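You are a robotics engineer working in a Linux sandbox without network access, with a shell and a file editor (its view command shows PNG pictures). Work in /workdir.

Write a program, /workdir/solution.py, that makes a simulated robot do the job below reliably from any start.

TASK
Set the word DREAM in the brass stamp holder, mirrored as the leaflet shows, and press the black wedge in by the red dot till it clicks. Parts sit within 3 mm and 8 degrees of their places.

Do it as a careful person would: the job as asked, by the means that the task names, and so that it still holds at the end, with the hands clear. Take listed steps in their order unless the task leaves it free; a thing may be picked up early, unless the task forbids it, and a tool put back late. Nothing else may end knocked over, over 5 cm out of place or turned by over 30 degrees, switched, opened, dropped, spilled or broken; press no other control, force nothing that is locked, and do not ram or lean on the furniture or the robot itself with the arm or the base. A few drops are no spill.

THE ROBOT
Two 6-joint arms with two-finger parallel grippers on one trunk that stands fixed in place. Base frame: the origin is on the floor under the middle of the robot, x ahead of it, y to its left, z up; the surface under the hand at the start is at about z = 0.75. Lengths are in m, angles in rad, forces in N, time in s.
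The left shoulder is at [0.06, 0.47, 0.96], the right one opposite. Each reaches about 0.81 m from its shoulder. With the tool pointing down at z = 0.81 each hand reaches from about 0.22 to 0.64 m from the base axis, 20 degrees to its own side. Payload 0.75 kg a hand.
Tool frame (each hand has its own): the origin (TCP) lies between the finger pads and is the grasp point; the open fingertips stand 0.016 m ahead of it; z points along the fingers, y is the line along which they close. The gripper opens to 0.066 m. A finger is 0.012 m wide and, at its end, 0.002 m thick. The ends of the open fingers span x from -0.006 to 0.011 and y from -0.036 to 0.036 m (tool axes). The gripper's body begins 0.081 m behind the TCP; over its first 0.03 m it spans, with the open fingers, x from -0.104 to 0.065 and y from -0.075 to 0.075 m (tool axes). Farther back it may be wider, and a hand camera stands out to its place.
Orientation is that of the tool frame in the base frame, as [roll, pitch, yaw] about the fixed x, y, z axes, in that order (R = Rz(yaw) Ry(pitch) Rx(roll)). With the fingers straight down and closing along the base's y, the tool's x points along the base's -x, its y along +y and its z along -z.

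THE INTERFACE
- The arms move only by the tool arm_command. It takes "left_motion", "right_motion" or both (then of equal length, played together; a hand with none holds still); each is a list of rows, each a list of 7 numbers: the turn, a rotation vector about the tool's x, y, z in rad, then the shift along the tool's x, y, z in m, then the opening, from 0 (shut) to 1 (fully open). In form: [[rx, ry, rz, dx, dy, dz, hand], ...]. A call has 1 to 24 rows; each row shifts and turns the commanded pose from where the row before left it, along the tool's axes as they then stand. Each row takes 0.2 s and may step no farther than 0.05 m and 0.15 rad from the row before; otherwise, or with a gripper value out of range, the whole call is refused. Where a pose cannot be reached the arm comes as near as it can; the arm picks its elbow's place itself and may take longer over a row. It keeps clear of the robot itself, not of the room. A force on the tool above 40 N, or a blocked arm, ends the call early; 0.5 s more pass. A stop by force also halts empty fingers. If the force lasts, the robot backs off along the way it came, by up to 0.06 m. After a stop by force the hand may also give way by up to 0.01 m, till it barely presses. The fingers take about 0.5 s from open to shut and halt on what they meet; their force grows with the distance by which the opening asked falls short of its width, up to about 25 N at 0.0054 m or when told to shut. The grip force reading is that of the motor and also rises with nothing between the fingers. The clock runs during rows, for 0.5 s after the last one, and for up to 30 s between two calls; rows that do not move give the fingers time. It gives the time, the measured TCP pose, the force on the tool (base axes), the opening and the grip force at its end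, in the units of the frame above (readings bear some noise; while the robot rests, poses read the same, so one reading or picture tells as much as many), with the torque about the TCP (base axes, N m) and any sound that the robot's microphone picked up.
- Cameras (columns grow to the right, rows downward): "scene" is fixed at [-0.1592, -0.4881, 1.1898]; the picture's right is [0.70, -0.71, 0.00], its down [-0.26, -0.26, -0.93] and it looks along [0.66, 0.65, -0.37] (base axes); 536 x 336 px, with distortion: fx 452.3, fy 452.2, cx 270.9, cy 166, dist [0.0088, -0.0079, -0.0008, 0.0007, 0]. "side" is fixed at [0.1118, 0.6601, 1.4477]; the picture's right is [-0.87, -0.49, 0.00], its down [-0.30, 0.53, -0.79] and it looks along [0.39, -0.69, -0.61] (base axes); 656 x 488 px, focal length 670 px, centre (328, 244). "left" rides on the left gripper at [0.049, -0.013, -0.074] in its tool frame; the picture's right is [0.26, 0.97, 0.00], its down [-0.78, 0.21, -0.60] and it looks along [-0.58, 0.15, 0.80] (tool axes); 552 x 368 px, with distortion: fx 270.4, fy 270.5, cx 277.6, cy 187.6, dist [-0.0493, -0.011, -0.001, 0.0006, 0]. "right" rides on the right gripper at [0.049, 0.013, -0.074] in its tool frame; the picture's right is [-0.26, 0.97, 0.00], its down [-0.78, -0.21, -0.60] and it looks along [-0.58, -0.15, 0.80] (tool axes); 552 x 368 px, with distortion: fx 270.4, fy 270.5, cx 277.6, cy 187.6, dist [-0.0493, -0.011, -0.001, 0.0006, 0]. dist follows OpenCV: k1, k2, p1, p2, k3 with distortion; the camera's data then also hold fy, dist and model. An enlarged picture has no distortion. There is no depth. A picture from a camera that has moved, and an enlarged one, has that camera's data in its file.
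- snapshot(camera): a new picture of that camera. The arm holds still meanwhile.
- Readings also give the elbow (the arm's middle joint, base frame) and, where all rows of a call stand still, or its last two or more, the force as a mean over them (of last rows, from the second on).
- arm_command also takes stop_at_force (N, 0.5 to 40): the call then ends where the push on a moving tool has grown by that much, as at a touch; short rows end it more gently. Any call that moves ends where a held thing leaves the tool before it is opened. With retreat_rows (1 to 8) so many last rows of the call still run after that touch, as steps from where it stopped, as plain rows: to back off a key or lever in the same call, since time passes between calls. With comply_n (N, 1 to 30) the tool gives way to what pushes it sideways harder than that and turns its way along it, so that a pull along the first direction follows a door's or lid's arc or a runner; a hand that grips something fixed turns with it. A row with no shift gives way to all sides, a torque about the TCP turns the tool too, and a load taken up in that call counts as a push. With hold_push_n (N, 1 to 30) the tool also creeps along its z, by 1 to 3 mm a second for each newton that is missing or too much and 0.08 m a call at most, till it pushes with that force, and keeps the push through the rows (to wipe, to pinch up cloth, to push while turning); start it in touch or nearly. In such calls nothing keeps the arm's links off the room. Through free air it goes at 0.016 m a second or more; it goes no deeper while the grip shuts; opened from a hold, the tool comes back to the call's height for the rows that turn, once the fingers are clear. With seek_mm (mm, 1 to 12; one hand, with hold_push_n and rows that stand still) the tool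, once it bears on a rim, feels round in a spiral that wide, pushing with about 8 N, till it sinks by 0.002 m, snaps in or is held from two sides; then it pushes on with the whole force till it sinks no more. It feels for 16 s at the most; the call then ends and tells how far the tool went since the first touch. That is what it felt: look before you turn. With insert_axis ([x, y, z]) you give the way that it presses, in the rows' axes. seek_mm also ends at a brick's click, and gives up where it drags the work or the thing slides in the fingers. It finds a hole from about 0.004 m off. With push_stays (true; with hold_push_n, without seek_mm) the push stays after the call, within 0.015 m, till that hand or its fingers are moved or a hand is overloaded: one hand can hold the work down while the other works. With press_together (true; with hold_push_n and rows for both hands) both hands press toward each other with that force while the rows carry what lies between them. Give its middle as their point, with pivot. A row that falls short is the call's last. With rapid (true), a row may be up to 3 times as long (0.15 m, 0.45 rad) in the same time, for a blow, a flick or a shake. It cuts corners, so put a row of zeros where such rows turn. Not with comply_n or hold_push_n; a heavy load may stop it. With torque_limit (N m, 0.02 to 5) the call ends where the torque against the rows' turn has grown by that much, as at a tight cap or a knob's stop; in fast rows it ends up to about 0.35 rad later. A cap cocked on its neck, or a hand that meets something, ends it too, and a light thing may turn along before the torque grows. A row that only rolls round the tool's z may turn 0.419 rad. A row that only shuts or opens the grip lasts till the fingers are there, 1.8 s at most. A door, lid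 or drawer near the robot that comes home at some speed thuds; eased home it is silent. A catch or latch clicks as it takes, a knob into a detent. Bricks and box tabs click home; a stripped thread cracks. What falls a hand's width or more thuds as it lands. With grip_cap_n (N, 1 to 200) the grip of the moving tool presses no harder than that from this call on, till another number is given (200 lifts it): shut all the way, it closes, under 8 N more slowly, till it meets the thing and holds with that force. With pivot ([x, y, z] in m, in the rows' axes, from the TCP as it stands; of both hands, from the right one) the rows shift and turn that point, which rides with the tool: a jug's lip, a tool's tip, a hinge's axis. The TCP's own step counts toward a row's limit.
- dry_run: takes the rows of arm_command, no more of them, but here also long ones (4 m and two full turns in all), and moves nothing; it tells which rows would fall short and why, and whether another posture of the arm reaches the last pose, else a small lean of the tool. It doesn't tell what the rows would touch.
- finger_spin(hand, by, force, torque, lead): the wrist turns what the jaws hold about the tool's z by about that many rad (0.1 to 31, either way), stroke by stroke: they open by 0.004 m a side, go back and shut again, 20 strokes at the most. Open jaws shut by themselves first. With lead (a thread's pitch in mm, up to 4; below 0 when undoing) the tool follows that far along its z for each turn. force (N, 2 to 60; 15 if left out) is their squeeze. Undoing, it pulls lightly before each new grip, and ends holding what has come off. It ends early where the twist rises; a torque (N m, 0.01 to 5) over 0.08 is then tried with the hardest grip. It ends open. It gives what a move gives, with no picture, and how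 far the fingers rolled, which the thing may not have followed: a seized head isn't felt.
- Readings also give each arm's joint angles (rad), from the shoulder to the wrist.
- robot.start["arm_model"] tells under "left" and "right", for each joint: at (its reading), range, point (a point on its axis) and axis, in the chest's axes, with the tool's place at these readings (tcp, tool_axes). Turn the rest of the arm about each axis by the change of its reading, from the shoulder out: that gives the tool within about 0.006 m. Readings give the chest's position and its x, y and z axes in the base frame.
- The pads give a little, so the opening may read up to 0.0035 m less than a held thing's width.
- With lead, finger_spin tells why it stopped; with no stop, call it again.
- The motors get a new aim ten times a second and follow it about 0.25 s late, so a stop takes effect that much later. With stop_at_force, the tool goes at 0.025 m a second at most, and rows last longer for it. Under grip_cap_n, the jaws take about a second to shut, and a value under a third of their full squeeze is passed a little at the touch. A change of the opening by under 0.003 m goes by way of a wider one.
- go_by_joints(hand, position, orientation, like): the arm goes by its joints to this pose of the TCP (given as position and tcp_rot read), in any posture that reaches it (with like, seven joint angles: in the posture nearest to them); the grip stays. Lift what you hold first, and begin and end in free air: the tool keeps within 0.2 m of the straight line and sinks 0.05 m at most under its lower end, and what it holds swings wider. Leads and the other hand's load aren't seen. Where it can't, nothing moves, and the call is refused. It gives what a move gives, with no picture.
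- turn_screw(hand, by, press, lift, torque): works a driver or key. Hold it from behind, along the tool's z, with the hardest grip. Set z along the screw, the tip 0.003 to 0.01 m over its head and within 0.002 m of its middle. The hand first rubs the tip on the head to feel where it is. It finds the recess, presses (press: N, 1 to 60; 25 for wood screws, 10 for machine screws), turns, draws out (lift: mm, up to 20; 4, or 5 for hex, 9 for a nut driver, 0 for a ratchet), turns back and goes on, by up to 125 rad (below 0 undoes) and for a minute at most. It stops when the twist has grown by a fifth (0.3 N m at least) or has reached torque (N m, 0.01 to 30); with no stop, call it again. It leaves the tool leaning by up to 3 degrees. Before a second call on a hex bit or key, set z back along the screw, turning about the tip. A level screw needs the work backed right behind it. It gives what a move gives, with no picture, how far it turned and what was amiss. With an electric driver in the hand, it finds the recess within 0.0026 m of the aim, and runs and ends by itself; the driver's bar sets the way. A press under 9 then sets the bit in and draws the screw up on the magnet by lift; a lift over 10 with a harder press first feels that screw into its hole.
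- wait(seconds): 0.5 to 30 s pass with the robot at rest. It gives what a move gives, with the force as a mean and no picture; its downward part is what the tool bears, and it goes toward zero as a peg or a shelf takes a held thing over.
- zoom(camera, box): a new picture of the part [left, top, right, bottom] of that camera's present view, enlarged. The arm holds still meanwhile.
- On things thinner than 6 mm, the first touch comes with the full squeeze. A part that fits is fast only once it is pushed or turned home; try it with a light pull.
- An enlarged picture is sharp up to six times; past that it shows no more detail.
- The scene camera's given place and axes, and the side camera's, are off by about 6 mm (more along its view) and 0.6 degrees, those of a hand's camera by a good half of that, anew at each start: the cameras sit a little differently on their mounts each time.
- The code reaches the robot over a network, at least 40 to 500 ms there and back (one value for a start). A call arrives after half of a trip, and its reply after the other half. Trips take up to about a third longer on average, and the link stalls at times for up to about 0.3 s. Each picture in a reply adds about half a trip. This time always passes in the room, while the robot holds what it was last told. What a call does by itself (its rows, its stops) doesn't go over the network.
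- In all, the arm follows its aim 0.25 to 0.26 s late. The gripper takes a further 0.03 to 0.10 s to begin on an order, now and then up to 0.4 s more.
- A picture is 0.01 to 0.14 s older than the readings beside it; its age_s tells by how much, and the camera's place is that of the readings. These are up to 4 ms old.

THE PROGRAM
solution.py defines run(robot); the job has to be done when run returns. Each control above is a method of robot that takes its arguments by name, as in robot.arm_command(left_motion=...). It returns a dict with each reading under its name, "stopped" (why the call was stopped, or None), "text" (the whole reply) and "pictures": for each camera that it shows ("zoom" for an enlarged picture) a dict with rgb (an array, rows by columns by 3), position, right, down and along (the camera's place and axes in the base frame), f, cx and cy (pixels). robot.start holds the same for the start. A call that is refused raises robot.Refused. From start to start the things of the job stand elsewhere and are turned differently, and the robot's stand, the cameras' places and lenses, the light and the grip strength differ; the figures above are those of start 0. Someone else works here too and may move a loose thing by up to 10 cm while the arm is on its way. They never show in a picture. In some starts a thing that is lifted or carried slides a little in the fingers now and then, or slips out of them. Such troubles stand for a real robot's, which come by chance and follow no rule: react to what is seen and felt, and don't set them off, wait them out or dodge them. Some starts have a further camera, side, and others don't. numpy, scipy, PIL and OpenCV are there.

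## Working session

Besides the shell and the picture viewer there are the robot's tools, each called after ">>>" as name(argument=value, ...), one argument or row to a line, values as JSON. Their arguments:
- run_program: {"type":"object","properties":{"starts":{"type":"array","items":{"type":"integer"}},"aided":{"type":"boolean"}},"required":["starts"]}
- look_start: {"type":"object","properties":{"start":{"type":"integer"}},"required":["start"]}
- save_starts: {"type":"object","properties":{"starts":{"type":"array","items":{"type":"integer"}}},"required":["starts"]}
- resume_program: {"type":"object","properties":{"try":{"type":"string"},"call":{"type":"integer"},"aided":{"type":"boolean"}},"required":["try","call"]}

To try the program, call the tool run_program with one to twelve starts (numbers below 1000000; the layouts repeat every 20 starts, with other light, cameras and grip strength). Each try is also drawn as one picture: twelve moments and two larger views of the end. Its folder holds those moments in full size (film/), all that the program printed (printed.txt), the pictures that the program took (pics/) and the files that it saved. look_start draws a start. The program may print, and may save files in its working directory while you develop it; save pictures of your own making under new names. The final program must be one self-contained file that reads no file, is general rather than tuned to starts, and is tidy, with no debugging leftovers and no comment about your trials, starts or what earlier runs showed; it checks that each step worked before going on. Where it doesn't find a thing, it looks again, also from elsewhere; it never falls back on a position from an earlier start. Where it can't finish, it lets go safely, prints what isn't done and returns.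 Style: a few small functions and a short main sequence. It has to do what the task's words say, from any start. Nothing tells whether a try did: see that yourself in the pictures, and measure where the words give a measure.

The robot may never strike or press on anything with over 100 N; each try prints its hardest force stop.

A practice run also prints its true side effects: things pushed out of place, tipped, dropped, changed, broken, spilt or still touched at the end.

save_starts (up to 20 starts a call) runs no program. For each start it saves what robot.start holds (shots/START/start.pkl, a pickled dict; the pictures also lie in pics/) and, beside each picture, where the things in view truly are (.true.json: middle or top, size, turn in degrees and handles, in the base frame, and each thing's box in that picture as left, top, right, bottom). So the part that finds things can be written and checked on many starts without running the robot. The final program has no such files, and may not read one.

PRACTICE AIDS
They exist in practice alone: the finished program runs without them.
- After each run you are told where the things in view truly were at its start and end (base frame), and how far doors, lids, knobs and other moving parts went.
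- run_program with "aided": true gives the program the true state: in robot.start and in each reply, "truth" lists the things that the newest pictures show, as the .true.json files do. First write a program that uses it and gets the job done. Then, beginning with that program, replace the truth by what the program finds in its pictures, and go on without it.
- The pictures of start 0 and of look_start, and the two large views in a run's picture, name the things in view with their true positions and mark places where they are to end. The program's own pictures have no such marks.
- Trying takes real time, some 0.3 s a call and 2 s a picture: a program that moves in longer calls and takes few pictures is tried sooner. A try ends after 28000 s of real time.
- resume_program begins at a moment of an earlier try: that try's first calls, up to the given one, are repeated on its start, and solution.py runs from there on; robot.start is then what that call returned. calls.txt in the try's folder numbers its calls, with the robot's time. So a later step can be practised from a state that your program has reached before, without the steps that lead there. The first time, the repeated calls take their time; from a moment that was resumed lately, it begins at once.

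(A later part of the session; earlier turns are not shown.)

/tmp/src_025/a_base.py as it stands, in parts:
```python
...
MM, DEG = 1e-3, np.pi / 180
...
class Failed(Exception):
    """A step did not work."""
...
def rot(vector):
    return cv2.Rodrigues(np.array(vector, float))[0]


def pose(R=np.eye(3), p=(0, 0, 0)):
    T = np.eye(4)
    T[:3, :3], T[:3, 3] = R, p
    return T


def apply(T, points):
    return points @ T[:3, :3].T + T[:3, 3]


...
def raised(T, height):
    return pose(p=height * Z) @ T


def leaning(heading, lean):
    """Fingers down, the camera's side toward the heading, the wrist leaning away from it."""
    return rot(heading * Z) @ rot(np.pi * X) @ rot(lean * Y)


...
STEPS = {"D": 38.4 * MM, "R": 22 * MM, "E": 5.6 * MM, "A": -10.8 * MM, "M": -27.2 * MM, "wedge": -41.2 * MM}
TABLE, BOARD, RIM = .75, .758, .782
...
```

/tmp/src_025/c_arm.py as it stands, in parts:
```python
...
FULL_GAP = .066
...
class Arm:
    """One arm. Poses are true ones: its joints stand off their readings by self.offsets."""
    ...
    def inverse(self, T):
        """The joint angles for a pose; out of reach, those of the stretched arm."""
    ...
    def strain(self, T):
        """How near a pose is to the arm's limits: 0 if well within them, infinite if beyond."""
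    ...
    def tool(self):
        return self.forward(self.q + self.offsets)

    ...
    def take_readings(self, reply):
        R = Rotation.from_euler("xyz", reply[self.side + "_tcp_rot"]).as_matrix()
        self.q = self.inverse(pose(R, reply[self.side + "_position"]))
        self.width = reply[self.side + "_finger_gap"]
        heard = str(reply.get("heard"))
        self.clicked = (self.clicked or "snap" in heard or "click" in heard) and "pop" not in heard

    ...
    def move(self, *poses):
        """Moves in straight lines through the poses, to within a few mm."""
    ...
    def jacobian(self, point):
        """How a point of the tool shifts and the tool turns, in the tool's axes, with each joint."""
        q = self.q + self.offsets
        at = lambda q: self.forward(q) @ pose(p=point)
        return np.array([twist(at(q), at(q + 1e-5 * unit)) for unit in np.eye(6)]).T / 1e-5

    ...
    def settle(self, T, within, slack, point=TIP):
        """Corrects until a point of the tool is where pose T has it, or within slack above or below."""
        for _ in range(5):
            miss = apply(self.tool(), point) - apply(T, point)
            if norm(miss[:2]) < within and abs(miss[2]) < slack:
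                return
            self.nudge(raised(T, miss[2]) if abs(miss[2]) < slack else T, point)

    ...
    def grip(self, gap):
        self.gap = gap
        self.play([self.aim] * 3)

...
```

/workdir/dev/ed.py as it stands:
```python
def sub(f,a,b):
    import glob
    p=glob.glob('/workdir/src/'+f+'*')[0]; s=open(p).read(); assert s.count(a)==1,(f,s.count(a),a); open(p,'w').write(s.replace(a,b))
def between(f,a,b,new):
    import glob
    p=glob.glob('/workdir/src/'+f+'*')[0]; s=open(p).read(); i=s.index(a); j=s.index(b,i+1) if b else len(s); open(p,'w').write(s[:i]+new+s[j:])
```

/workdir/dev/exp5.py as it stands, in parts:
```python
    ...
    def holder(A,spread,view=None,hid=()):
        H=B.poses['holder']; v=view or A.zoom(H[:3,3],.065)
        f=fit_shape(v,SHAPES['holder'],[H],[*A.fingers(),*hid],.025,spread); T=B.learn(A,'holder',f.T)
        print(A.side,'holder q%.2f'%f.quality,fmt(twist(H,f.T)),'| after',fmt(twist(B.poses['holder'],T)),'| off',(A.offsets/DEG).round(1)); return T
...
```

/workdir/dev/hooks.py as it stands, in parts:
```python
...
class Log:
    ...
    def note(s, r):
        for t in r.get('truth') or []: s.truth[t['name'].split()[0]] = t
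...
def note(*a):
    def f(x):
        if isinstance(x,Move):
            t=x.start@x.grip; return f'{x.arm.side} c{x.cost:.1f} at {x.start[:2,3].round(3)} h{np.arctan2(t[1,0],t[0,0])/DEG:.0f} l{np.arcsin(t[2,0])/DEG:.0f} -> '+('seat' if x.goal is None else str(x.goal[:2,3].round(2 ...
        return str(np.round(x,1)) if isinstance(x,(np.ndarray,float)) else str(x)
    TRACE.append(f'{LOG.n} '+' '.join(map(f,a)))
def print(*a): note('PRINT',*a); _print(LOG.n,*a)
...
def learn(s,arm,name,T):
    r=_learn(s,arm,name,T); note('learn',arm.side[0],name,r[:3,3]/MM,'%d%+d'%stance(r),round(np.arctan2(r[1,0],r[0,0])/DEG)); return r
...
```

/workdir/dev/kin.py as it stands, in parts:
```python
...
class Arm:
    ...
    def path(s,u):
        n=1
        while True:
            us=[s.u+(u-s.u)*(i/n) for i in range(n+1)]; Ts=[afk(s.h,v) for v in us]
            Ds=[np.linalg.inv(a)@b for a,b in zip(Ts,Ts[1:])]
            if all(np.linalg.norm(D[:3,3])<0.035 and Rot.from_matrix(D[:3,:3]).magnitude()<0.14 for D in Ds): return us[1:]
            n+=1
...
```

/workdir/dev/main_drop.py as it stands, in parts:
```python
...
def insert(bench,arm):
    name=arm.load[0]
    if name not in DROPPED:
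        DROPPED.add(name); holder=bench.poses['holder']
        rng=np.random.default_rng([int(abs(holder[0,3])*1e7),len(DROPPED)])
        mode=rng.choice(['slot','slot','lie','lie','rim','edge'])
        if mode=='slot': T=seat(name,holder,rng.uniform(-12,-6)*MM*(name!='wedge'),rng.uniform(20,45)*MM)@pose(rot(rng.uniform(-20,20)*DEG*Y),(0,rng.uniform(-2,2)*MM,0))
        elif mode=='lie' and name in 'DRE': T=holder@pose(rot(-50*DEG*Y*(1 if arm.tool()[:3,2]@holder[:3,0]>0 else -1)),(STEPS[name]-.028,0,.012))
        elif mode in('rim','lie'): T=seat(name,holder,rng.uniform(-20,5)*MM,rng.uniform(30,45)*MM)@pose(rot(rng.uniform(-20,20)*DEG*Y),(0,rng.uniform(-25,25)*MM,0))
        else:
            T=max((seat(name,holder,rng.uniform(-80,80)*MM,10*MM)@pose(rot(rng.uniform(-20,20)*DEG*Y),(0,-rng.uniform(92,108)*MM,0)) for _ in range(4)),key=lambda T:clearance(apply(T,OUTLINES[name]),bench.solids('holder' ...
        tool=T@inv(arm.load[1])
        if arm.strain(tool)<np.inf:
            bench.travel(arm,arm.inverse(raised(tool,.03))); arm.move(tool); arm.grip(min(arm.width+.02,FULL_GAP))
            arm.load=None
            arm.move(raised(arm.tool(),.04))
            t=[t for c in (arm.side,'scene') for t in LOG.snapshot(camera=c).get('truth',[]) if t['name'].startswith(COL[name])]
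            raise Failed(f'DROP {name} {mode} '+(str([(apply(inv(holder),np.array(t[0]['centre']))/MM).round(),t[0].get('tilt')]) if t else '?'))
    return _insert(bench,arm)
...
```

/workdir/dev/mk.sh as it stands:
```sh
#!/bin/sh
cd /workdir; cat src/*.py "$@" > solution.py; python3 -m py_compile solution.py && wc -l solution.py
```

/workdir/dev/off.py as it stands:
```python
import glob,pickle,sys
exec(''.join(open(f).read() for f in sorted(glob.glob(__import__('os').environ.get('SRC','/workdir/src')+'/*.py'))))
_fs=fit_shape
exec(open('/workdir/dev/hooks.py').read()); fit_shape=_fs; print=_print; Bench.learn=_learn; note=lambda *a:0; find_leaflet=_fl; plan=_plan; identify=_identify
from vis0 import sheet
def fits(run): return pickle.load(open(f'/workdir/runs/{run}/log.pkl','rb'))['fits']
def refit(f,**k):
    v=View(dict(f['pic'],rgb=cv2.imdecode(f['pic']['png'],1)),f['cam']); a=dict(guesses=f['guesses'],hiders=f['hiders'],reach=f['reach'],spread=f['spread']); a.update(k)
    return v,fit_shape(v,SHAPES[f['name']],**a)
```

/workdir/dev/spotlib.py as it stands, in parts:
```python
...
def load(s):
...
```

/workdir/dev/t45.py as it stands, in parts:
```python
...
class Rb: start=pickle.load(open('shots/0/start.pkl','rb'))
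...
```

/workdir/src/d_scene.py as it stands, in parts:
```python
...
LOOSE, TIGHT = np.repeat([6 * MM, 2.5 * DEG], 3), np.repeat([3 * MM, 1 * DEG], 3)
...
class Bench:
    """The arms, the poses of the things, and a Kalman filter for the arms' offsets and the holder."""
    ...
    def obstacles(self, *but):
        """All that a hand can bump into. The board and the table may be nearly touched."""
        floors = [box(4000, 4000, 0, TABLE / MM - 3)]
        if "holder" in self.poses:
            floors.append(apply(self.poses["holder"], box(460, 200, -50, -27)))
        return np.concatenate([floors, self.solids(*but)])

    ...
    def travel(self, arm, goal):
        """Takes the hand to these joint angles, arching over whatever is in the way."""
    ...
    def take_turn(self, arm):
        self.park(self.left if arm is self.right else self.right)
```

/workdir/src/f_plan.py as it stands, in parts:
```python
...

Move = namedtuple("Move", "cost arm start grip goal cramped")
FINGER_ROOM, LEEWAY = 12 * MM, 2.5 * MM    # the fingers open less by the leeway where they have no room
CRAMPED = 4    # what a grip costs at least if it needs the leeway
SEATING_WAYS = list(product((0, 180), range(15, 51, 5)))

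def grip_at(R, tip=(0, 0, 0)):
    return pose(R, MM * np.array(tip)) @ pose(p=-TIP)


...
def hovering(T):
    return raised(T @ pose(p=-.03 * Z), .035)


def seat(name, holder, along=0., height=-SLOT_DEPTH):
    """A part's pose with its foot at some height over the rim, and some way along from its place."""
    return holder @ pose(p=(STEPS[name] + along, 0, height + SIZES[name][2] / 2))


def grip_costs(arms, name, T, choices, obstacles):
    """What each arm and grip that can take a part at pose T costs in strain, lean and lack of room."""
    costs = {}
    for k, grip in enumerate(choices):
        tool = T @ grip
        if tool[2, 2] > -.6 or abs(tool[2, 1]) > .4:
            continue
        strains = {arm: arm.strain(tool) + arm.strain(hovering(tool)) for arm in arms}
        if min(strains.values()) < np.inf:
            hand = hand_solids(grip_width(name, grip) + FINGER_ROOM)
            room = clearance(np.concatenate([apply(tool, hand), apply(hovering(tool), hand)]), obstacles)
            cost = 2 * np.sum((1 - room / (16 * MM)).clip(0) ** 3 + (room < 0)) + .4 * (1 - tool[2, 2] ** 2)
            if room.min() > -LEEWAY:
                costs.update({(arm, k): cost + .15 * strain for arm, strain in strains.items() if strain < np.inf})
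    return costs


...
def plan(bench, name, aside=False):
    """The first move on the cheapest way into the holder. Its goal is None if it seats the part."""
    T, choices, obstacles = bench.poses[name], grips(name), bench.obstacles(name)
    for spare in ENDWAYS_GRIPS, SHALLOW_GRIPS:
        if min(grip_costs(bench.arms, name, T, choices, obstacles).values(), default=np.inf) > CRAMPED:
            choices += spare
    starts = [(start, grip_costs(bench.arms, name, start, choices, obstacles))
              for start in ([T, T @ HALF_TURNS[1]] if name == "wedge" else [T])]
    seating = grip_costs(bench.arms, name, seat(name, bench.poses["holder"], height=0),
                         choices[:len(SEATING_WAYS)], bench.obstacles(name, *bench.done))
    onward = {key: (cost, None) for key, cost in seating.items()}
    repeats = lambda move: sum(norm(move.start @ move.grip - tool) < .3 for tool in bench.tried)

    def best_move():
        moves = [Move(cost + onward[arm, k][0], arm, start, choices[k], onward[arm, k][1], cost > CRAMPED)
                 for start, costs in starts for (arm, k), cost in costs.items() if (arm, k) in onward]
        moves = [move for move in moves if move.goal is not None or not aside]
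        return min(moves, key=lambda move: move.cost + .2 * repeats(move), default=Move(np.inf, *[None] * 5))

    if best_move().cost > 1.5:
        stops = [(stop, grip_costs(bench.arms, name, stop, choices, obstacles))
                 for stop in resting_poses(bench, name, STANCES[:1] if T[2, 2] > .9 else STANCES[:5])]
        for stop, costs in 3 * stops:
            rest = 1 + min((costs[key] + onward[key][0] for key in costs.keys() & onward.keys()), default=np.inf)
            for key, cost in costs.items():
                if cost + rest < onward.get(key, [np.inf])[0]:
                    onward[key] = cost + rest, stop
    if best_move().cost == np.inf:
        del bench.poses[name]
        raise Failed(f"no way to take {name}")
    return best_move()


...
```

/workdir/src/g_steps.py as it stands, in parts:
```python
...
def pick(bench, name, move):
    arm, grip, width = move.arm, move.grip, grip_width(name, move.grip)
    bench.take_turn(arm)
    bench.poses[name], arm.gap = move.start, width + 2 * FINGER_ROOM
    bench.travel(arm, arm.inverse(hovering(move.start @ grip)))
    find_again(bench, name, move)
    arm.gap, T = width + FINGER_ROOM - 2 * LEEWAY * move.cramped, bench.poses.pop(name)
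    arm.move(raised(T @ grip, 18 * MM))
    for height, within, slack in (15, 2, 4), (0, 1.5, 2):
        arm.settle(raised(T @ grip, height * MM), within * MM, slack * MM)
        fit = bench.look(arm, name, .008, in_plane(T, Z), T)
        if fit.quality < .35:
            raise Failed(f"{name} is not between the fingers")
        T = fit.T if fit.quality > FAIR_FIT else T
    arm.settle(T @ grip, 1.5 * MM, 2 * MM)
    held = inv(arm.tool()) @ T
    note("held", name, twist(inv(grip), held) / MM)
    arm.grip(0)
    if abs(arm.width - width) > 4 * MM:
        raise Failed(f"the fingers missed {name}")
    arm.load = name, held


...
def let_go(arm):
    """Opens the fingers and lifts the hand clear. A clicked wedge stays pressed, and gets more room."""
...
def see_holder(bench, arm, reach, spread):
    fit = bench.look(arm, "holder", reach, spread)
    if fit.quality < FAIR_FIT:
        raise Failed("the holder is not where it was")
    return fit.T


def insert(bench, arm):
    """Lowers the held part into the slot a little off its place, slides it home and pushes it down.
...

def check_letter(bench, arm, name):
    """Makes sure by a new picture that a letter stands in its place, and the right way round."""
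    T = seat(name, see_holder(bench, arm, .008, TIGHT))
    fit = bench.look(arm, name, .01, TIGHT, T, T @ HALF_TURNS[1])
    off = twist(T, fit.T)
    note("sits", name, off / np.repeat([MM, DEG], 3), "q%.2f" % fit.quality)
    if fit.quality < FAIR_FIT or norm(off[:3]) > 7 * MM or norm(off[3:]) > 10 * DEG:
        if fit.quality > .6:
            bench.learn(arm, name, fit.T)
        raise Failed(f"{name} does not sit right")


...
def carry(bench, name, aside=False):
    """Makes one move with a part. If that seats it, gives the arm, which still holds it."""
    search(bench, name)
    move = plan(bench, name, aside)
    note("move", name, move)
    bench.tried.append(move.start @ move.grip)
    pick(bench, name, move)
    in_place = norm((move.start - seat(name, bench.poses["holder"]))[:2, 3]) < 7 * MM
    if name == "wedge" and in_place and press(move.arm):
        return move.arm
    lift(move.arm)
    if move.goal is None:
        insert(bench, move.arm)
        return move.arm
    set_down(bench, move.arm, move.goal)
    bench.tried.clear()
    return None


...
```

```bash
cd /workdir && python3 - <<'E'
import sys; sys.path.insert(0,'dev')
from t45 import *
np.set_printoptions(precision=3,suppress=True)
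d=pickle.load(open('/workdir/runs/030_start69/log.pkl','rb')); L=d['log']
A=Arm(Rb,'right')
print([j['range'] for j in Rb.start['arm_model']['right']['joints']] if 'joints' in Rb.start['arm_model']['right'] else Rb.start['arm_model']['right'].keys())
for n in 342,343,344,345:
    r=L[n][2]; A.take_readings(r); R=A.tool()[:3,:3]; J=A.jacobian(np.zeros(3))
    print(n+1,A.q,J.T@np.r_[R.T@r['right_contact_force'],R.T@r['right_moment']])
for m in d['moves']:
    if 343<=m['n']<=346: print(m['n'],'want',m['want'],'aim',m['aim'],'q',m['q'])
print(L[344][2]['stopped'])
# the same figure at the ends of other travels
v=[]
for run in sorted(glob.glob('runs/02[4-9]*')+glob.glob('runs/03*')):
    for n,(c,k,r) in enumerate(pickle.load(open(run+'/log.pkl','rb'))['log']):
        for s in 'left','right':
            if c=='arm_command' and s+'_motion' in k and norm(r[s+'_moment'])>1.8: v.append((round(norm(r[s+'_moment']),1),run[5:],n+1,s[0],r[s+'_joint angles'][4:],r[s+'_position'][2]))
print(len(v)); [print(x) for x in sorted(v)[::-1][:10]]
E
```

```text
dict_keys(['at', 'range', 'point', 'axis', 'slides', 'tcp', 'tool_axes'])
343 [0.884 0.558 1.582 0.58  0.769 1.919] [-0.096 -0.042 -1.211  0.163 -0.776 -0.034]
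344 [0.564 1.018 1.209 1.747 1.083 0.966] [  1.775 -10.783  -2.285   0.58    1.438   1.271]
345 [0.561 1.038 1.173 1.761 1.091 0.961] [-0.764 -1.155 -1.271  0.251 -0.659 -0.072]
346 [0.561 1.039 1.169 1.758 1.087 0.963] [ 1.732 -1.711 -0.314  0.173  0.536  0.371]
343 want [0.884 0.56  1.585 0.577 0.765 1.926] aim [0.878 0.526 1.574 0.574 0.774 1.933] q [0.884 0.558 1.582 0.58  0.769 1.919]
344 want [0.548 1.047 1.213 1.741 1.07  0.931] aim [0.542 1.046 1.193 1.741 1.077 0.934] q [0.564 1.018 1.209 1.747 1.083 0.966]
346 want [0.561 1.038 1.173 1.761 1.091 0.961] aim [0.547 1.051 1.155 1.758 1.085 0.947] q [0.561 1.039 1.169 1.758 1.087 0.963]
stopped in row 4 (right hand): the force on the tool passed its limit at 45 N (the readings are from after the stop); the commanded pose is now the measured one
3
(np.float64(5.0), '030_start64', 123, 'r', [1.702, 0.911, 0.979], 0.8308)
(np.float64(4.8), '030_start64', 124, 'r', [1.709, 0.909, 0.977], 0.8314)
(np.float64(4.2), '030_start69', 344, 'r', [1.747, 1.084, 0.965], 0.8507)
```

```bash
cd /workdir && cat > /tmp/e.py <<'E'
import sys; sys.path.insert(0,'/workdir/dev')
from ed import *
sub('f_','"cost arm start grip goal cramped"','"cost arm start grip goal"')
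sub('f_',', cost > CRAMPED)\n',')\n')
sub('f_','*[None] * 5','*[None] * 4')
sub('g_',' - 2 * LEEWAY * move.cramped','')
between('f_','FINGER_ROOM, LEEWAY','SEATING_WAYS =','FINGER_ROOM = 12 * MM\n')
sub('f_','''            cost = 2 * np.sum((1 - room / (16 * MM)).clip(0) ** 3 + (room < 0)) + .4 * (1 - tool[2, 2] ** 2)
            if room.min() > -LEEWAY:''','''            cost = 2 * np.sum((1 - room / (16 * MM)).clip(0) ** 3) + .4 * (1 - tool[2, 2] ** 2)
            if room.min() > 0:''')
sub('f_','default=np.inf) > CRAMPED:','default=np.inf) > 3:')
sub('f_','''    if best_move().cost == np.inf:
        del bench.poses[name]
        raise Failed(f"no way to take {name}")
''','')
sub('g_','''    note("move", name, move)
''','''    if move.cost == np.inf:
        square_up(bench, bench.poses.pop(name))
        raise Failed(f"no way to take {name}")
    note("move", name, move)
''')
sub('g_','''def check_letter(''','''def square_up(bench, T):
    """Shuts the fingers on a part that sits askew in the slot, which turns it in line with the walls."""
    x, y, _ = apply(inv(bench.poses["holder"]), T[:3, 3])
    choices = [grip_at(leaning(heading, lean * DEG), (x / MM, 0, 2 + abs(lean) / 12))
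               for heading, lean in product((0, np.pi), range(0, 51, 10))]
    costs = grip_costs(bench.arms, "D", bench.poses["holder"], choices, bench.obstacles(*bench.done))
    if costs and abs(x) < .05 and abs(y) < .015:
        arm, k = min(costs, key=costs.get)
        bench.take_turn(arm)
        arm.gap = FULL_GAP - 8 * MM
        bench.travel(arm, arm.inverse(hovering(bench.poses["holder"] @ choices[k])))
        tool = bench.learn(arm, "holder", see_holder(bench, arm, .012, TIGHT)) @ choices[k]
        arm.move(raised(tool, 18 * MM))
        arm.settle(tool, 1.5 * MM, 1 * MM)
        arm.grip(0)
        note("squared", arm.width / MM, arm.side, k)
        let_go(arm)


def check_letter(''')
E
python3 /tmp/e.py; python3 - <<'E'
import sys; sys.path.insert(0,'dev')
from t45 import *
B=Bench(Rb)
for hx in .505,.555:
  for hy in -.01,-.06,-.11:
    H=pose(rot(-np.pi/2*Z),(hx,hy,RIM)); B.poses={'holder':H}; o=[]
    for x in -.035,0,.035:
        ch=[grip_at(leaning(h,l*DEG),(x/MM,0,2+l/12)) for h,l in product((0,np.pi),range(0,51,10))]
        c=grip_costs(B.arms,'D',H,ch,B.obstacles()); a,k=min(c,key=c.get); o.append((a.side,k,round(float(c[a,k]),1)))
    print(hx,hy,o)
E
python3 - <<'E'
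p='/workdir/dev/main_drop.py'; s=open(p).read()
s=s.replace("mode=rng.choice(['slot','slot','lie','lie','rim','edge'])","mode=rng.choice(['slot','slot','slot','lie','rim'])")
s=s.replace("T=holder@pose(rot(-50*DEG*Y*(1 if arm.tool()[:3,2]@holder[:3,0]>0 else -1)),(STEPS[name]-.028,0,.012))","T=holder@pose(rot(np.sign(arm.load[1][0,2]*0+(seat(name,holder)@inv(arm.load[1]))[:3,2]@holder[:3,0])*-45*DEG*Y),(STEPS[name]-.028,0,.012))")
s=s.replace("if arm.strain(tool)<np.inf:","if arm.strain(tool)<np.inf and tool[2,2]<-.55:")
open(p,'w').write(s)
E
dev/mk.sh dev/hooks.py dev/main_drop.py
```

```text
0.505 -0.01 [('left', 3, 1.4), ('right', 9, 1.4), ('right', 8, 1.4)]
0.505 -0.06 [('right', 9, 1.4), ('right', 8, 1.4), ('right', 7, 1.4)]
0.505 -0.11 [('right', 8, 1.4), ('right', 7, 1.4), ('right', 0, 1.3)]
0.555 -0.01 [('left', 5, 1.5), ('right', 11, 1.6), ('right', 11, 1.5)]
0.555 -0.06 [('right', 11, 1.5), ('right', 10, 1.5), ('right', 9, 1.4)]
0.555 -0.11 [('right', 10, 1.5), ('right', 9, 1.4), ('right', 8, 1.4)]
1372 solution.py
```

```bash
cd /workdir && ls && ls src dev && wc -l src/*.py && cat dev/mk.sh dev/final.sh
```

```text
__pycache__
dev
pics
runs
shots
solution.py
src
start0
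view
dev:
aims.py
an1.py
ed.py
exp10.py
exp2.py
exp3.py
exp4.py
exp5.py
exp6.py
exp7.py
exp8.py
exp9.py
expc.py
final.sh
hooks.py
ident.pkl
items_b.pkl
items_h.pkl
kin.py
loads.sh
main.py
main_drop.py
main_wedge.py
main_x.py
mk.sh
mont.py
off.py
rel.py
replay.py
spotlib.py
sum.sh
t1.py
t10.py
t11.py
t12.py
t13.py
t14.py
t15.py
t16.py
t17.py
t18.py
t19.py
t2.py
t20.py
t21.py
t22.py
t23.py
t24.py
t25.py
t26.py
t27.py
t28.py
t28w.py
t29.py
t3.py
t30.py
t31.py
t32.py
t33.py
t34.py
t35.py
t36.py
t37.py
t38.py
t39.py
t4.py
t40.py
t41.py
t42.py
t43.py
t44.py
t45.py
t46.py
t47.py
t48.py
t5.py
t6.py
t7.py
t8.py
t9.py
truth.py
vis0.py

src:
a_base.py
b_vision.py
c_arm.py
d_scene.py
e_survey.py
f_plan.py
g_steps.py
  165 src/a_base.py
  160 src/b_vision.py
  191 src/c_arm.py
  118 src/d_scene.py
  212 src/e_survey.py
  120 src/f_plan.py
  297 src/g_steps.py
 1263 total
#!/bin/sh
cd /workdir; cat src/*.py "$@" > solution.py; python3 -m py_compile solution.py && wc -l solution.py
#!/bin/sh
cd /workdir; cat src/*.py | grep -v -E '^\s*note\(|# note$' > solution.py; python3 -m py_compile solution.py && wc -l solution.py; grep -n "note" solution.py | grep -v -i "notes\|notice"
```

```bash
cd /workdir && cat src/f_plan.py src/g_steps.py
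```

```text
# ---------------------------------------------------------------- planning grips
# A grip is the tool's pose in a part's frame. A part goes into the holder with the fingers across
# the slot. Where it can't be taken that way, it is first set down in a better pose.

Move = namedtuple("Move", "cost arm start grip goal")
FINGER_ROOM = 12 * MM
SEATING_WAYS = list(product((0, 180), range(15, 51, 5)))


def grip_at(R, tip=(0, 0, 0)):
    return pose(R, MM * np.array(tip)) @ pose(p=-TIP)


def grips(name):
    """The grips with which a part can be seated, followed by those that serve to turn it."""
    ways = [(heading, lean, (0, 0, 6.5) if name == "wedge" else (2.5 * np.cos(heading * DEG), 0, 8))
            for heading, lean in SEATING_WAYS]
    ways += [(heading, lean, (0, 0, 6 if name == "wedge" or abs(lean) <= 50 else 0))
             for heading in range(0, 360, 90) for lean in (-35, 35, *range(-180, 180, 10))]
    return [grip_at(leaning(heading * DEG, lean * DEG), tip) for heading, lean, tip in ways]


# For a part that has fallen awkwardly: grips from end to end, and by the little that stands out of the slot.
ENDWAYS_GRIPS = [grip_at(rot(turn * DEG * Z) @ STANCES[k]) for turn in range(0, 360, 15) for k in (1, 3)]
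SHALLOW_GRIPS = [grip_at(leaning(heading * DEG, lean * DEG)) @ pose(p=-4.5 * MM * Z)
                 for heading in range(0, 360, 90) for lean in (-90, 90)]


def grip_width(name, grip):
    return SIZES[name] @ abs(grip[:3, 1])


def hovering(T):
    return raised(T @ pose(p=-.03 * Z), .035)


def seat(name, holder, along=0., height=-SLOT_DEPTH):
    """A part's pose with its foot at some height over the rim, and some way along from its place."""
    return holder @ pose(p=(STEPS[name] + along, 0, height + SIZES[name][2] / 2))


def grip_costs(arms, name, T, choices, obstacles):
    """What each arm and grip that can take a part at pose T costs in strain, lean and lack of room."""
    costs = {}
    for k, grip in enumerate(choices):
        tool = T @ grip
        if tool[2, 2] > -.6 or abs(tool[2, 1]) > .4:
            continue
        strains = {arm: arm.strain(tool) + arm.strain(hovering(tool)) for arm in arms}
        if min(strains.values()) < np.inf:
            hand = hand_solids(grip_width(name, grip) + FINGER_ROOM)
            room = clearance(np.concatenate([apply(tool, hand), apply(hovering(tool), hand)]), obstacles)
            cost = 2 * np.sum((1 - room / (16 * MM)).clip(0) ** 3) + .4 * (1 - tool[2, 2] ** 2)
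            if room.min() > 0:
                costs.update({(arm, k): cost + .15 * strain for arm, strain in strains.items() if strain < np.inf})
    return costs


def free_spots(bench, name):
    """The roomiest spot in each of four strips of the table in front of the board."""
    others = bench.solids(name)
    room = lambda spot: min(clearance(box(1, 1, 0, 30)[None] + spot, others).min(), .09) - .05 * abs(spot[0] - .33)
    xs = np.arange(.27, max(bench.poses["holder"][0, 3] - .135, .28), .015)
    strips = [map(np.array, product(xs, np.arange(y, y + .09, .015), [TABLE])) for y in (-.24, -.14, -.04, .06)]
    return [spot for spot in (max(strip, key=room) for strip in strips) if room(spot) > .035]


def resting_poses(bench, name, stances):
    turns = [rot(yaw * Z) @ R for yaw in np.arange(0, 360, 20) * DEG for R in stances]
    return [bench.resting(name, pose(R, spot)) for spot in free_spots(bench, name) for R in turns]


def plan(bench, name, aside=False):
    """The first move on the cheapest way into the holder. Its goal is None if it seats the part."""
    T, choices, obstacles = bench.poses[name], grips(name), bench.obstacles(name)
    for spare in ENDWAYS_GRIPS, SHALLOW_GRIPS:
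        if min(grip_costs(bench.arms, name, T, choices, obstacles).values(), default=np.inf) > 3:
            choices += spare
    starts = [(start, grip_costs(bench.arms, name, start, choices, obstacles))
              for start in ([T, T @ HALF_TURNS[1]] if name == "wedge" else [T])]
    seating = grip_costs(bench.arms, name, seat(name, bench.poses["holder"], height=0),
                         choices[:len(SEATING_WAYS)], bench.obstacles(name, *bench.done))
    onward = {key: (cost, None) for key, cost in seating.items()}
    repeats = lambda move: sum(norm(move.start @ move.grip - tool) < .3 for tool in bench.tried)

    def best_move():
        moves = [Move(cost + onward[arm, k][0], arm, start, choices[k], onward[arm, k][1])
                 for start, costs in starts for (arm, k), cost in costs.items() if (arm, k) in onward]
        moves = [move for move in moves if move.goal is not None or not aside]
        return min(moves, key=lambda move: move.cost + .2 * repeats(move), default=Move(np.inf, *[None] * 4))

    if best_move().cost > 1.5:
        stops = [(stop, grip_costs(bench.arms, name, stop, choices, obstacles))
                 for stop in resting_poses(bench, name, STANCES[:1] if T[2, 2] > .9 else STANCES[:5])]
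        for stop, costs in 3 * stops:
            rest = 1 + min((costs[key] + onward[key][0] for key in costs.keys() & onward.keys()), default=np.inf)
            for key, cost in costs.items():
                if cost + rest < onward.get(key, [np.inf])[0]:
                    onward[key] = cost + rest, stop
    return best_move()


def will_be_crowded(bench, name):
    """Whether the letters that go in before a part would make it harder to take."""
    earlier = [apply(seat(other, bench.poses["holder"]), OUTLINES[other]) for other in STEPS if STEPS[other] > STEPS[name]]
    now, later = (min(grip_costs(bench.arms, name, bench.poses[name], grips(name), obstacles).values(), default=9)
                  for obstacles in (bench.obstacles(name), np.concatenate([bench.obstacles(name), *earlier])))
    return later > now + .4


def place_for_load(bench, arm):
    """A free spot where an arm can set down what it holds, upright if possible."""
    name, held = arm.load
    stops, obstacles = resting_poses(bench, name, STANCES), bench.obstacles()
    costs = [min(grip_costs([arm], name, stop, [inv(held)], obstacles).values(), default=np.inf) - stop[2, 2] for stop in stops]
    if min(costs, default=np.inf) == np.inf:
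        raise Failed(f"no free spot for {name}")
    return stops[np.argmin(costs)]


# ---------------------------------------------------------------- handling parts

def find_again(bench, name, move):
    """Makes sure from close by that a part lies as it is thought to, and looks at what is round it."""
    arm, expected = move.arm, bench.poses.pop(name)
    found, fit = identify(bench, arm, expected[:3, 3], (name, expected))
    if found != name:
        notice_parts(bench, arm, arm.wide_view())
        raise Failed(f"{name} is no longer where it was")
    alike = name == "wedge" or (move.goal is not None and expected[2, 2] < .9)    # either way round will do
    T = min(fit.T @ np.array(HALF_TURNS[:1 + alike]), key=lambda T: norm(twist(expected, T)[3:]))
    bench.learn(arm, name, T)
    for other in [other for other in PARTS if other in bench.poses and other not in (name, *bench.done)]:
        if norm(bench.poses[other][:3, 3] - T[:3, 3]) < .07:
            fit = bench.look(arm, other, .012, LOOSE)
            if fit.quality > .6:
                bench.learn(arm, other, fit.T)
    notice_parts(bench, arm, arm.wide_view())
    change = twist(expected, bench.poses[name])
    if norm(change[3:]) > 12 * DEG or norm(change[:3]) > .025:
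        raise Failed(f"{name} lies otherwise than it did")


def pick(bench, name, move):
    arm, grip, width = move.arm, move.grip, grip_width(name, move.grip)
    bench.take_turn(arm)
    bench.poses[name], arm.gap = move.start, width + 2 * FINGER_ROOM
    bench.travel(arm, arm.inverse(hovering(move.start @ grip)))
    find_again(bench, name, move)
    arm.gap, T = width + FINGER_ROOM, bench.poses.pop(name)
    arm.move(raised(T @ grip, 18 * MM))
    for height, within, slack in (15, 2, 4), (0, 1.5, 2):
        arm.settle(raised(T @ grip, height * MM), within * MM, slack * MM)
        fit = bench.look(arm, name, .008, in_plane(T, Z), T)
        if fit.quality < .35:
            raise Failed(f"{name} is not between the fingers")
        T = fit.T if fit.quality > FAIR_FIT else T
    arm.settle(T @ grip, 1.5 * MM, 2 * MM)
    held = inv(arm.tool()) @ T
    note("held", name, twist(inv(grip), held) / MM)
    arm.grip(0)
    if abs(arm.width - width) > 4 * MM:
        raise Failed(f"the fingers missed {name}")
    arm.load = name, held


def lift(arm):
    arm.move(raised(arm.tool(), 25 * MM), hovering(arm.tool()))


def foot(arm):
    """The middle of the held part's underside, in the tool frame."""
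    return apply(arm.load[1], -SIZES[arm.load[0]][2] / 2 * Z)


def holds(arm):
    return arm.load is not None and arm.width > grip_width(arm.load[0], inv(arm.load[1])) - 4 * MM


def see_load(arm):
    """Finds how the part sits between the fingers now, since it may have slid."""
    name, held = arm.load
    if not holds(arm):
        raise Failed(f"{name} slipped out of the fingers")
    axis = np.argmax(abs(held[1, :3]))
    held = pose(rot(np.cross(held[:3, axis], Y) * np.sign(held[1, axis])) @ held[:3, :3], held[:3, 3] * (1, 0, 1))
    view = arm.zoom(apply(arm.tool(), held[:3, 3]), .04)
    for turns, widest in ([0], TIGHT), (range(-40, 41, 10), LOOSE):
        guesses = [raised(arm.tool() @ pose(rot(turn * DEG * Y) @ held[:3, :3], held[:3, 3]), height * MM)
                   for turn, height in product(turns, (0, -4, 4))]
        spread = np.minimum(in_plane(held, Y), widest)
        fit = fit_shape(view, SHAPES[name], guesses, arm.fingers(), .002 + .001 * len(turns), spread)
        if fit.quality > .55:
            break
    arm.load = name, inv(arm.tool()) @ fit.T if fit.quality > FAIR_FIT else held
    note("load", name, twist(held, arm.load[1]) / np.repeat([MM, DEG], 3), "q%.2f" % fit.quality)


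def let_go(arm):
    """Opens the fingers and lifts the hand clear. A clicked wedge stays pressed, and gets more room."""
    if not arm.clicked:
        arm.relax()
    arm.grip(min(arm.width + FINGER_ROOM * (2 if arm.clicked else 1), FULL_GAP))
    arm.load = None
    lift(arm)


def set_down(bench, arm, goal):
    """Lowers the held part until the table stops it, and lets go."""
    name = arm.load[0]
    bench.travel(arm, arm.inverse(hovering(goal @ inv(arm.load[1]))))
    see_load(arm)
    tool = goal @ inv(arm.load[1])
    arm.move(raised(tool, 14 * MM))
    for depth in range(-5, 20, 4):
        arm.nudge(raised(tool, -depth * MM))
        if depth > 0 and arm.tool()[2, 3] - tool[2, 3] > (2.5 - depth) * MM:
            break
    T = bench.resting(name, arm.tool() @ arm.load[1])
    let_go(arm)
    bench.poses[name] = T


def recover(bench):
    """Brings the hands back into free air, and sets down what they hold."""
    for arm in bench.arms:
        low = arm.tool()[2, 3] < RIM + .04
        if holds(arm) and not arm.clicked:
            arm.move(raised(arm.tool(), .04 * low))
        elif low or arm.load:
            let_go(arm)
        arm.jump(arm.tool())
        if arm.load:
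            set_down(bench, arm, place_for_load(bench, arm))


# ---------------------------------------------------------------- seating parts

def see_holder(bench, arm, reach, spread):
    fit = bench.look(arm, "holder", reach, spread)
    if fit.quality < FAIR_FIT:
        raise Failed("the holder is not where it was")
    return fit.T


def insert(bench, arm):
    """Lowers the held part into the slot a little off its place, slides it home and pushes it down.

    Lengths are in mm here, and tell where the part's foot is: along from its place, and over the rim.
    """
    name, holder = arm.load[0], bench.poses["holder"]
    entry, home = (1, -1) if name == "wedge" else (-4, .5)
    tool = lambda along, height: seat(name, holder, along * MM, height * MM) @ inv(arm.load[1])
    place = lambda: apply(inv(holder) @ arm.tool(), foot(arm))
    depth = lambda: -place()[2] / MM
    where = lambda: (place() - STEPS[name] * X) / MM    # note
    bench.travel(arm, arm.inverse(tool(-9, 45)))
    see_load(arm)
    holder = bench.learn(arm, "holder", see_holder(bench, arm, .012, TIGHT))
    for _ in range(6):
        arm.move(tool(-9, 26))
        arm.settle(tool(-9, 26), 3 * MM, 5 * MM, foot(arm))
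        arm.settle(tool(-8, 10), 1.5 * MM, 4 * MM, foot(arm))
        see_load(arm)
        holder = see_holder(bench, arm, .004, in_plane(holder, Z))
        arm.settle(tool(entry, 3), .6 * MM, 3 * MM, foot(arm))
        note("above", name, where())
        for height in -5, -7:
            arm.nudge(tool(entry, height), foot(arm))
        note("in", name, where())
        if depth() > 3:
            holder = holder @ pose(p=place() * Y)    # from here on the slot's walls guide the part
            arm.settle(tool(home, -7), 1 * MM, 2.5 * MM, foot(arm))
            note("slid", name, where())
            for _ in range(2):
                if depth() < 10.5 and not arm.clicked:
                    arm.nudge(tool(home, -12), foot(arm))
            note("down", name, where())
        if arm.clicked or depth() > 8:
            if name == "wedge" and not press(arm):
                raise Failed("the wedge does not click")
            return
        arm.relax()
        arm.move(raised(arm.tool(), 15 * MM))
    raise Failed(f"{name} does not go home")


def press(arm):
    """Presses the held wedge down, harder and harder, and tells whether it clicks."""
    start = arm.aim
    for force in 3, 6, 9, 12:
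        if not arm.clicked:
            arm.push(-force * Z, foot(arm), start)
            note("push", force, arm.tool()[:3, 3] / MM, arm.clicked)
    return arm.clicked


def square_up(bench, T):
    """Shuts the fingers on a part that sits askew in the slot, which turns it in line with the walls."""
    x, y, _ = apply(inv(bench.poses["holder"]), T[:3, 3])
    choices = [grip_at(leaning(heading, lean * DEG), (x / MM, 0, 2 + abs(lean) / 12))
               for heading, lean in product((0, np.pi), range(0, 51, 10))]
    costs = grip_costs(bench.arms, "D", bench.poses["holder"], choices, bench.obstacles(*bench.done))
    if costs and abs(x) < .05 and abs(y) < .015:
        arm, k = min(costs, key=costs.get)
        bench.take_turn(arm)
        arm.gap = FULL_GAP - 8 * MM
        bench.travel(arm, arm.inverse(hovering(bench.poses["holder"] @ choices[k])))
        tool = bench.learn(arm, "holder", see_holder(bench, arm, .012, TIGHT)) @ choices[k]
        arm.move(raised(tool, 18 * MM))
        arm.settle(tool, 1.5 * MM, 1 * MM)
        arm.grip(0)
        note("squared", arm.width / MM, arm.side, k)
        let_go(arm)


def check_letter(bench, arm, name):
    """Makes sure by a new picture that a letter stands in its place, and the right way round."""
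    T = seat(name, see_holder(bench, arm, .008, TIGHT))
    fit = bench.look(arm, name, .01, TIGHT, T, T @ HALF_TURNS[1])
    off = twist(T, fit.T)
    note("sits", name, off / np.repeat([MM, DEG], 3), "q%.2f" % fit.quality)
    if fit.quality < FAIR_FIT or norm(off[:3]) > 7 * MM or norm(off[3:]) > 10 * DEG:
        if fit.quality > .6:
            bench.learn(arm, name, fit.T)
        raise Failed(f"{name} does not sit right")


# ---------------------------------------------------------------- the job

def carry(bench, name, aside=False):
    """Makes one move with a part. If that seats it, gives the arm, which still holds it."""
    search(bench, name)
    move = plan(bench, name, aside)
    if move.cost == np.inf:
        square_up(bench, bench.poses.pop(name))
        raise Failed(f"no way to take {name}")
    note("move", name, move)
    bench.tried.append(move.start @ move.grip)
    pick(bench, name, move)
    in_place = norm((move.start - seat(name, bench.poses["holder"]))[:2, 3]) < 7 * MM
    if name == "wedge" and in_place and press(move.arm):
        return move.arm
    lift(move.arm)
    if move.goal is None:
        insert(bench, move.arm)
        return move.arm
    set_down(bench, move.arm, move.goal)
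    bench.tried.clear()
    return None


def put_aside(bench, name):
    carry(bench, name, aside=True)


def put_in(bench, name):
    """Takes a part into the holder, setting it down on the way as often as needed."""
    for _ in range(4):
        if arm := carry(bench, name):
            break
    else:
        raise Failed(f"{name} can't be turned the right way")
    let_go(arm)
    if name != "wedge":
        check_letter(bench, arm, name)
    bench.poses[name] = seat(name, bench.poses["holder"])
    if name == "wedge" and not arm.clicked:
        raise Failed("the wedge came loose again")
    bench.done.append(name)
    bench.tried.clear()


def persist(step, bench, name):
    """Does a step with a part, with new tries if that goes wrong."""
    for failures in range(12):
        try:
            if failures:
                recover(bench)
            if failures in (4, 8):
                look_round(bench)
            return step(bench, name)
        except Failed as trouble:
            print("Trying again:", trouble)
    raise Failed(f"too many tries with {name}")


def look_round(bench):
    for arm in bench.left, bench.right:
        calibrate(bench, arm)
    survey(bench, PARTS)


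def give_up(bench, trouble):
    print(f"Not done: {', '.join(name for name in STEPS if name not in bench.done) or 'parking the arms'} ({trouble})")
    for _ in range(3):
        with suppress(Failed):
            recover(bench)
            return bench.park(*bench.arms)


def run(robot):
    bench = Bench(robot)
    try:
        for arm in bench.arms:
            arm.jump(arm.parking)
        look_round(bench)
        for name in STEPS:
            if name in bench.poses and will_be_crowded(bench, name):
                persist(put_aside, bench, name)
        for name in STEPS:
            persist(put_in, bench, name)
        bench.park(*bench.arms)
    except Failed as trouble:
        give_up(bench, trouble)
```

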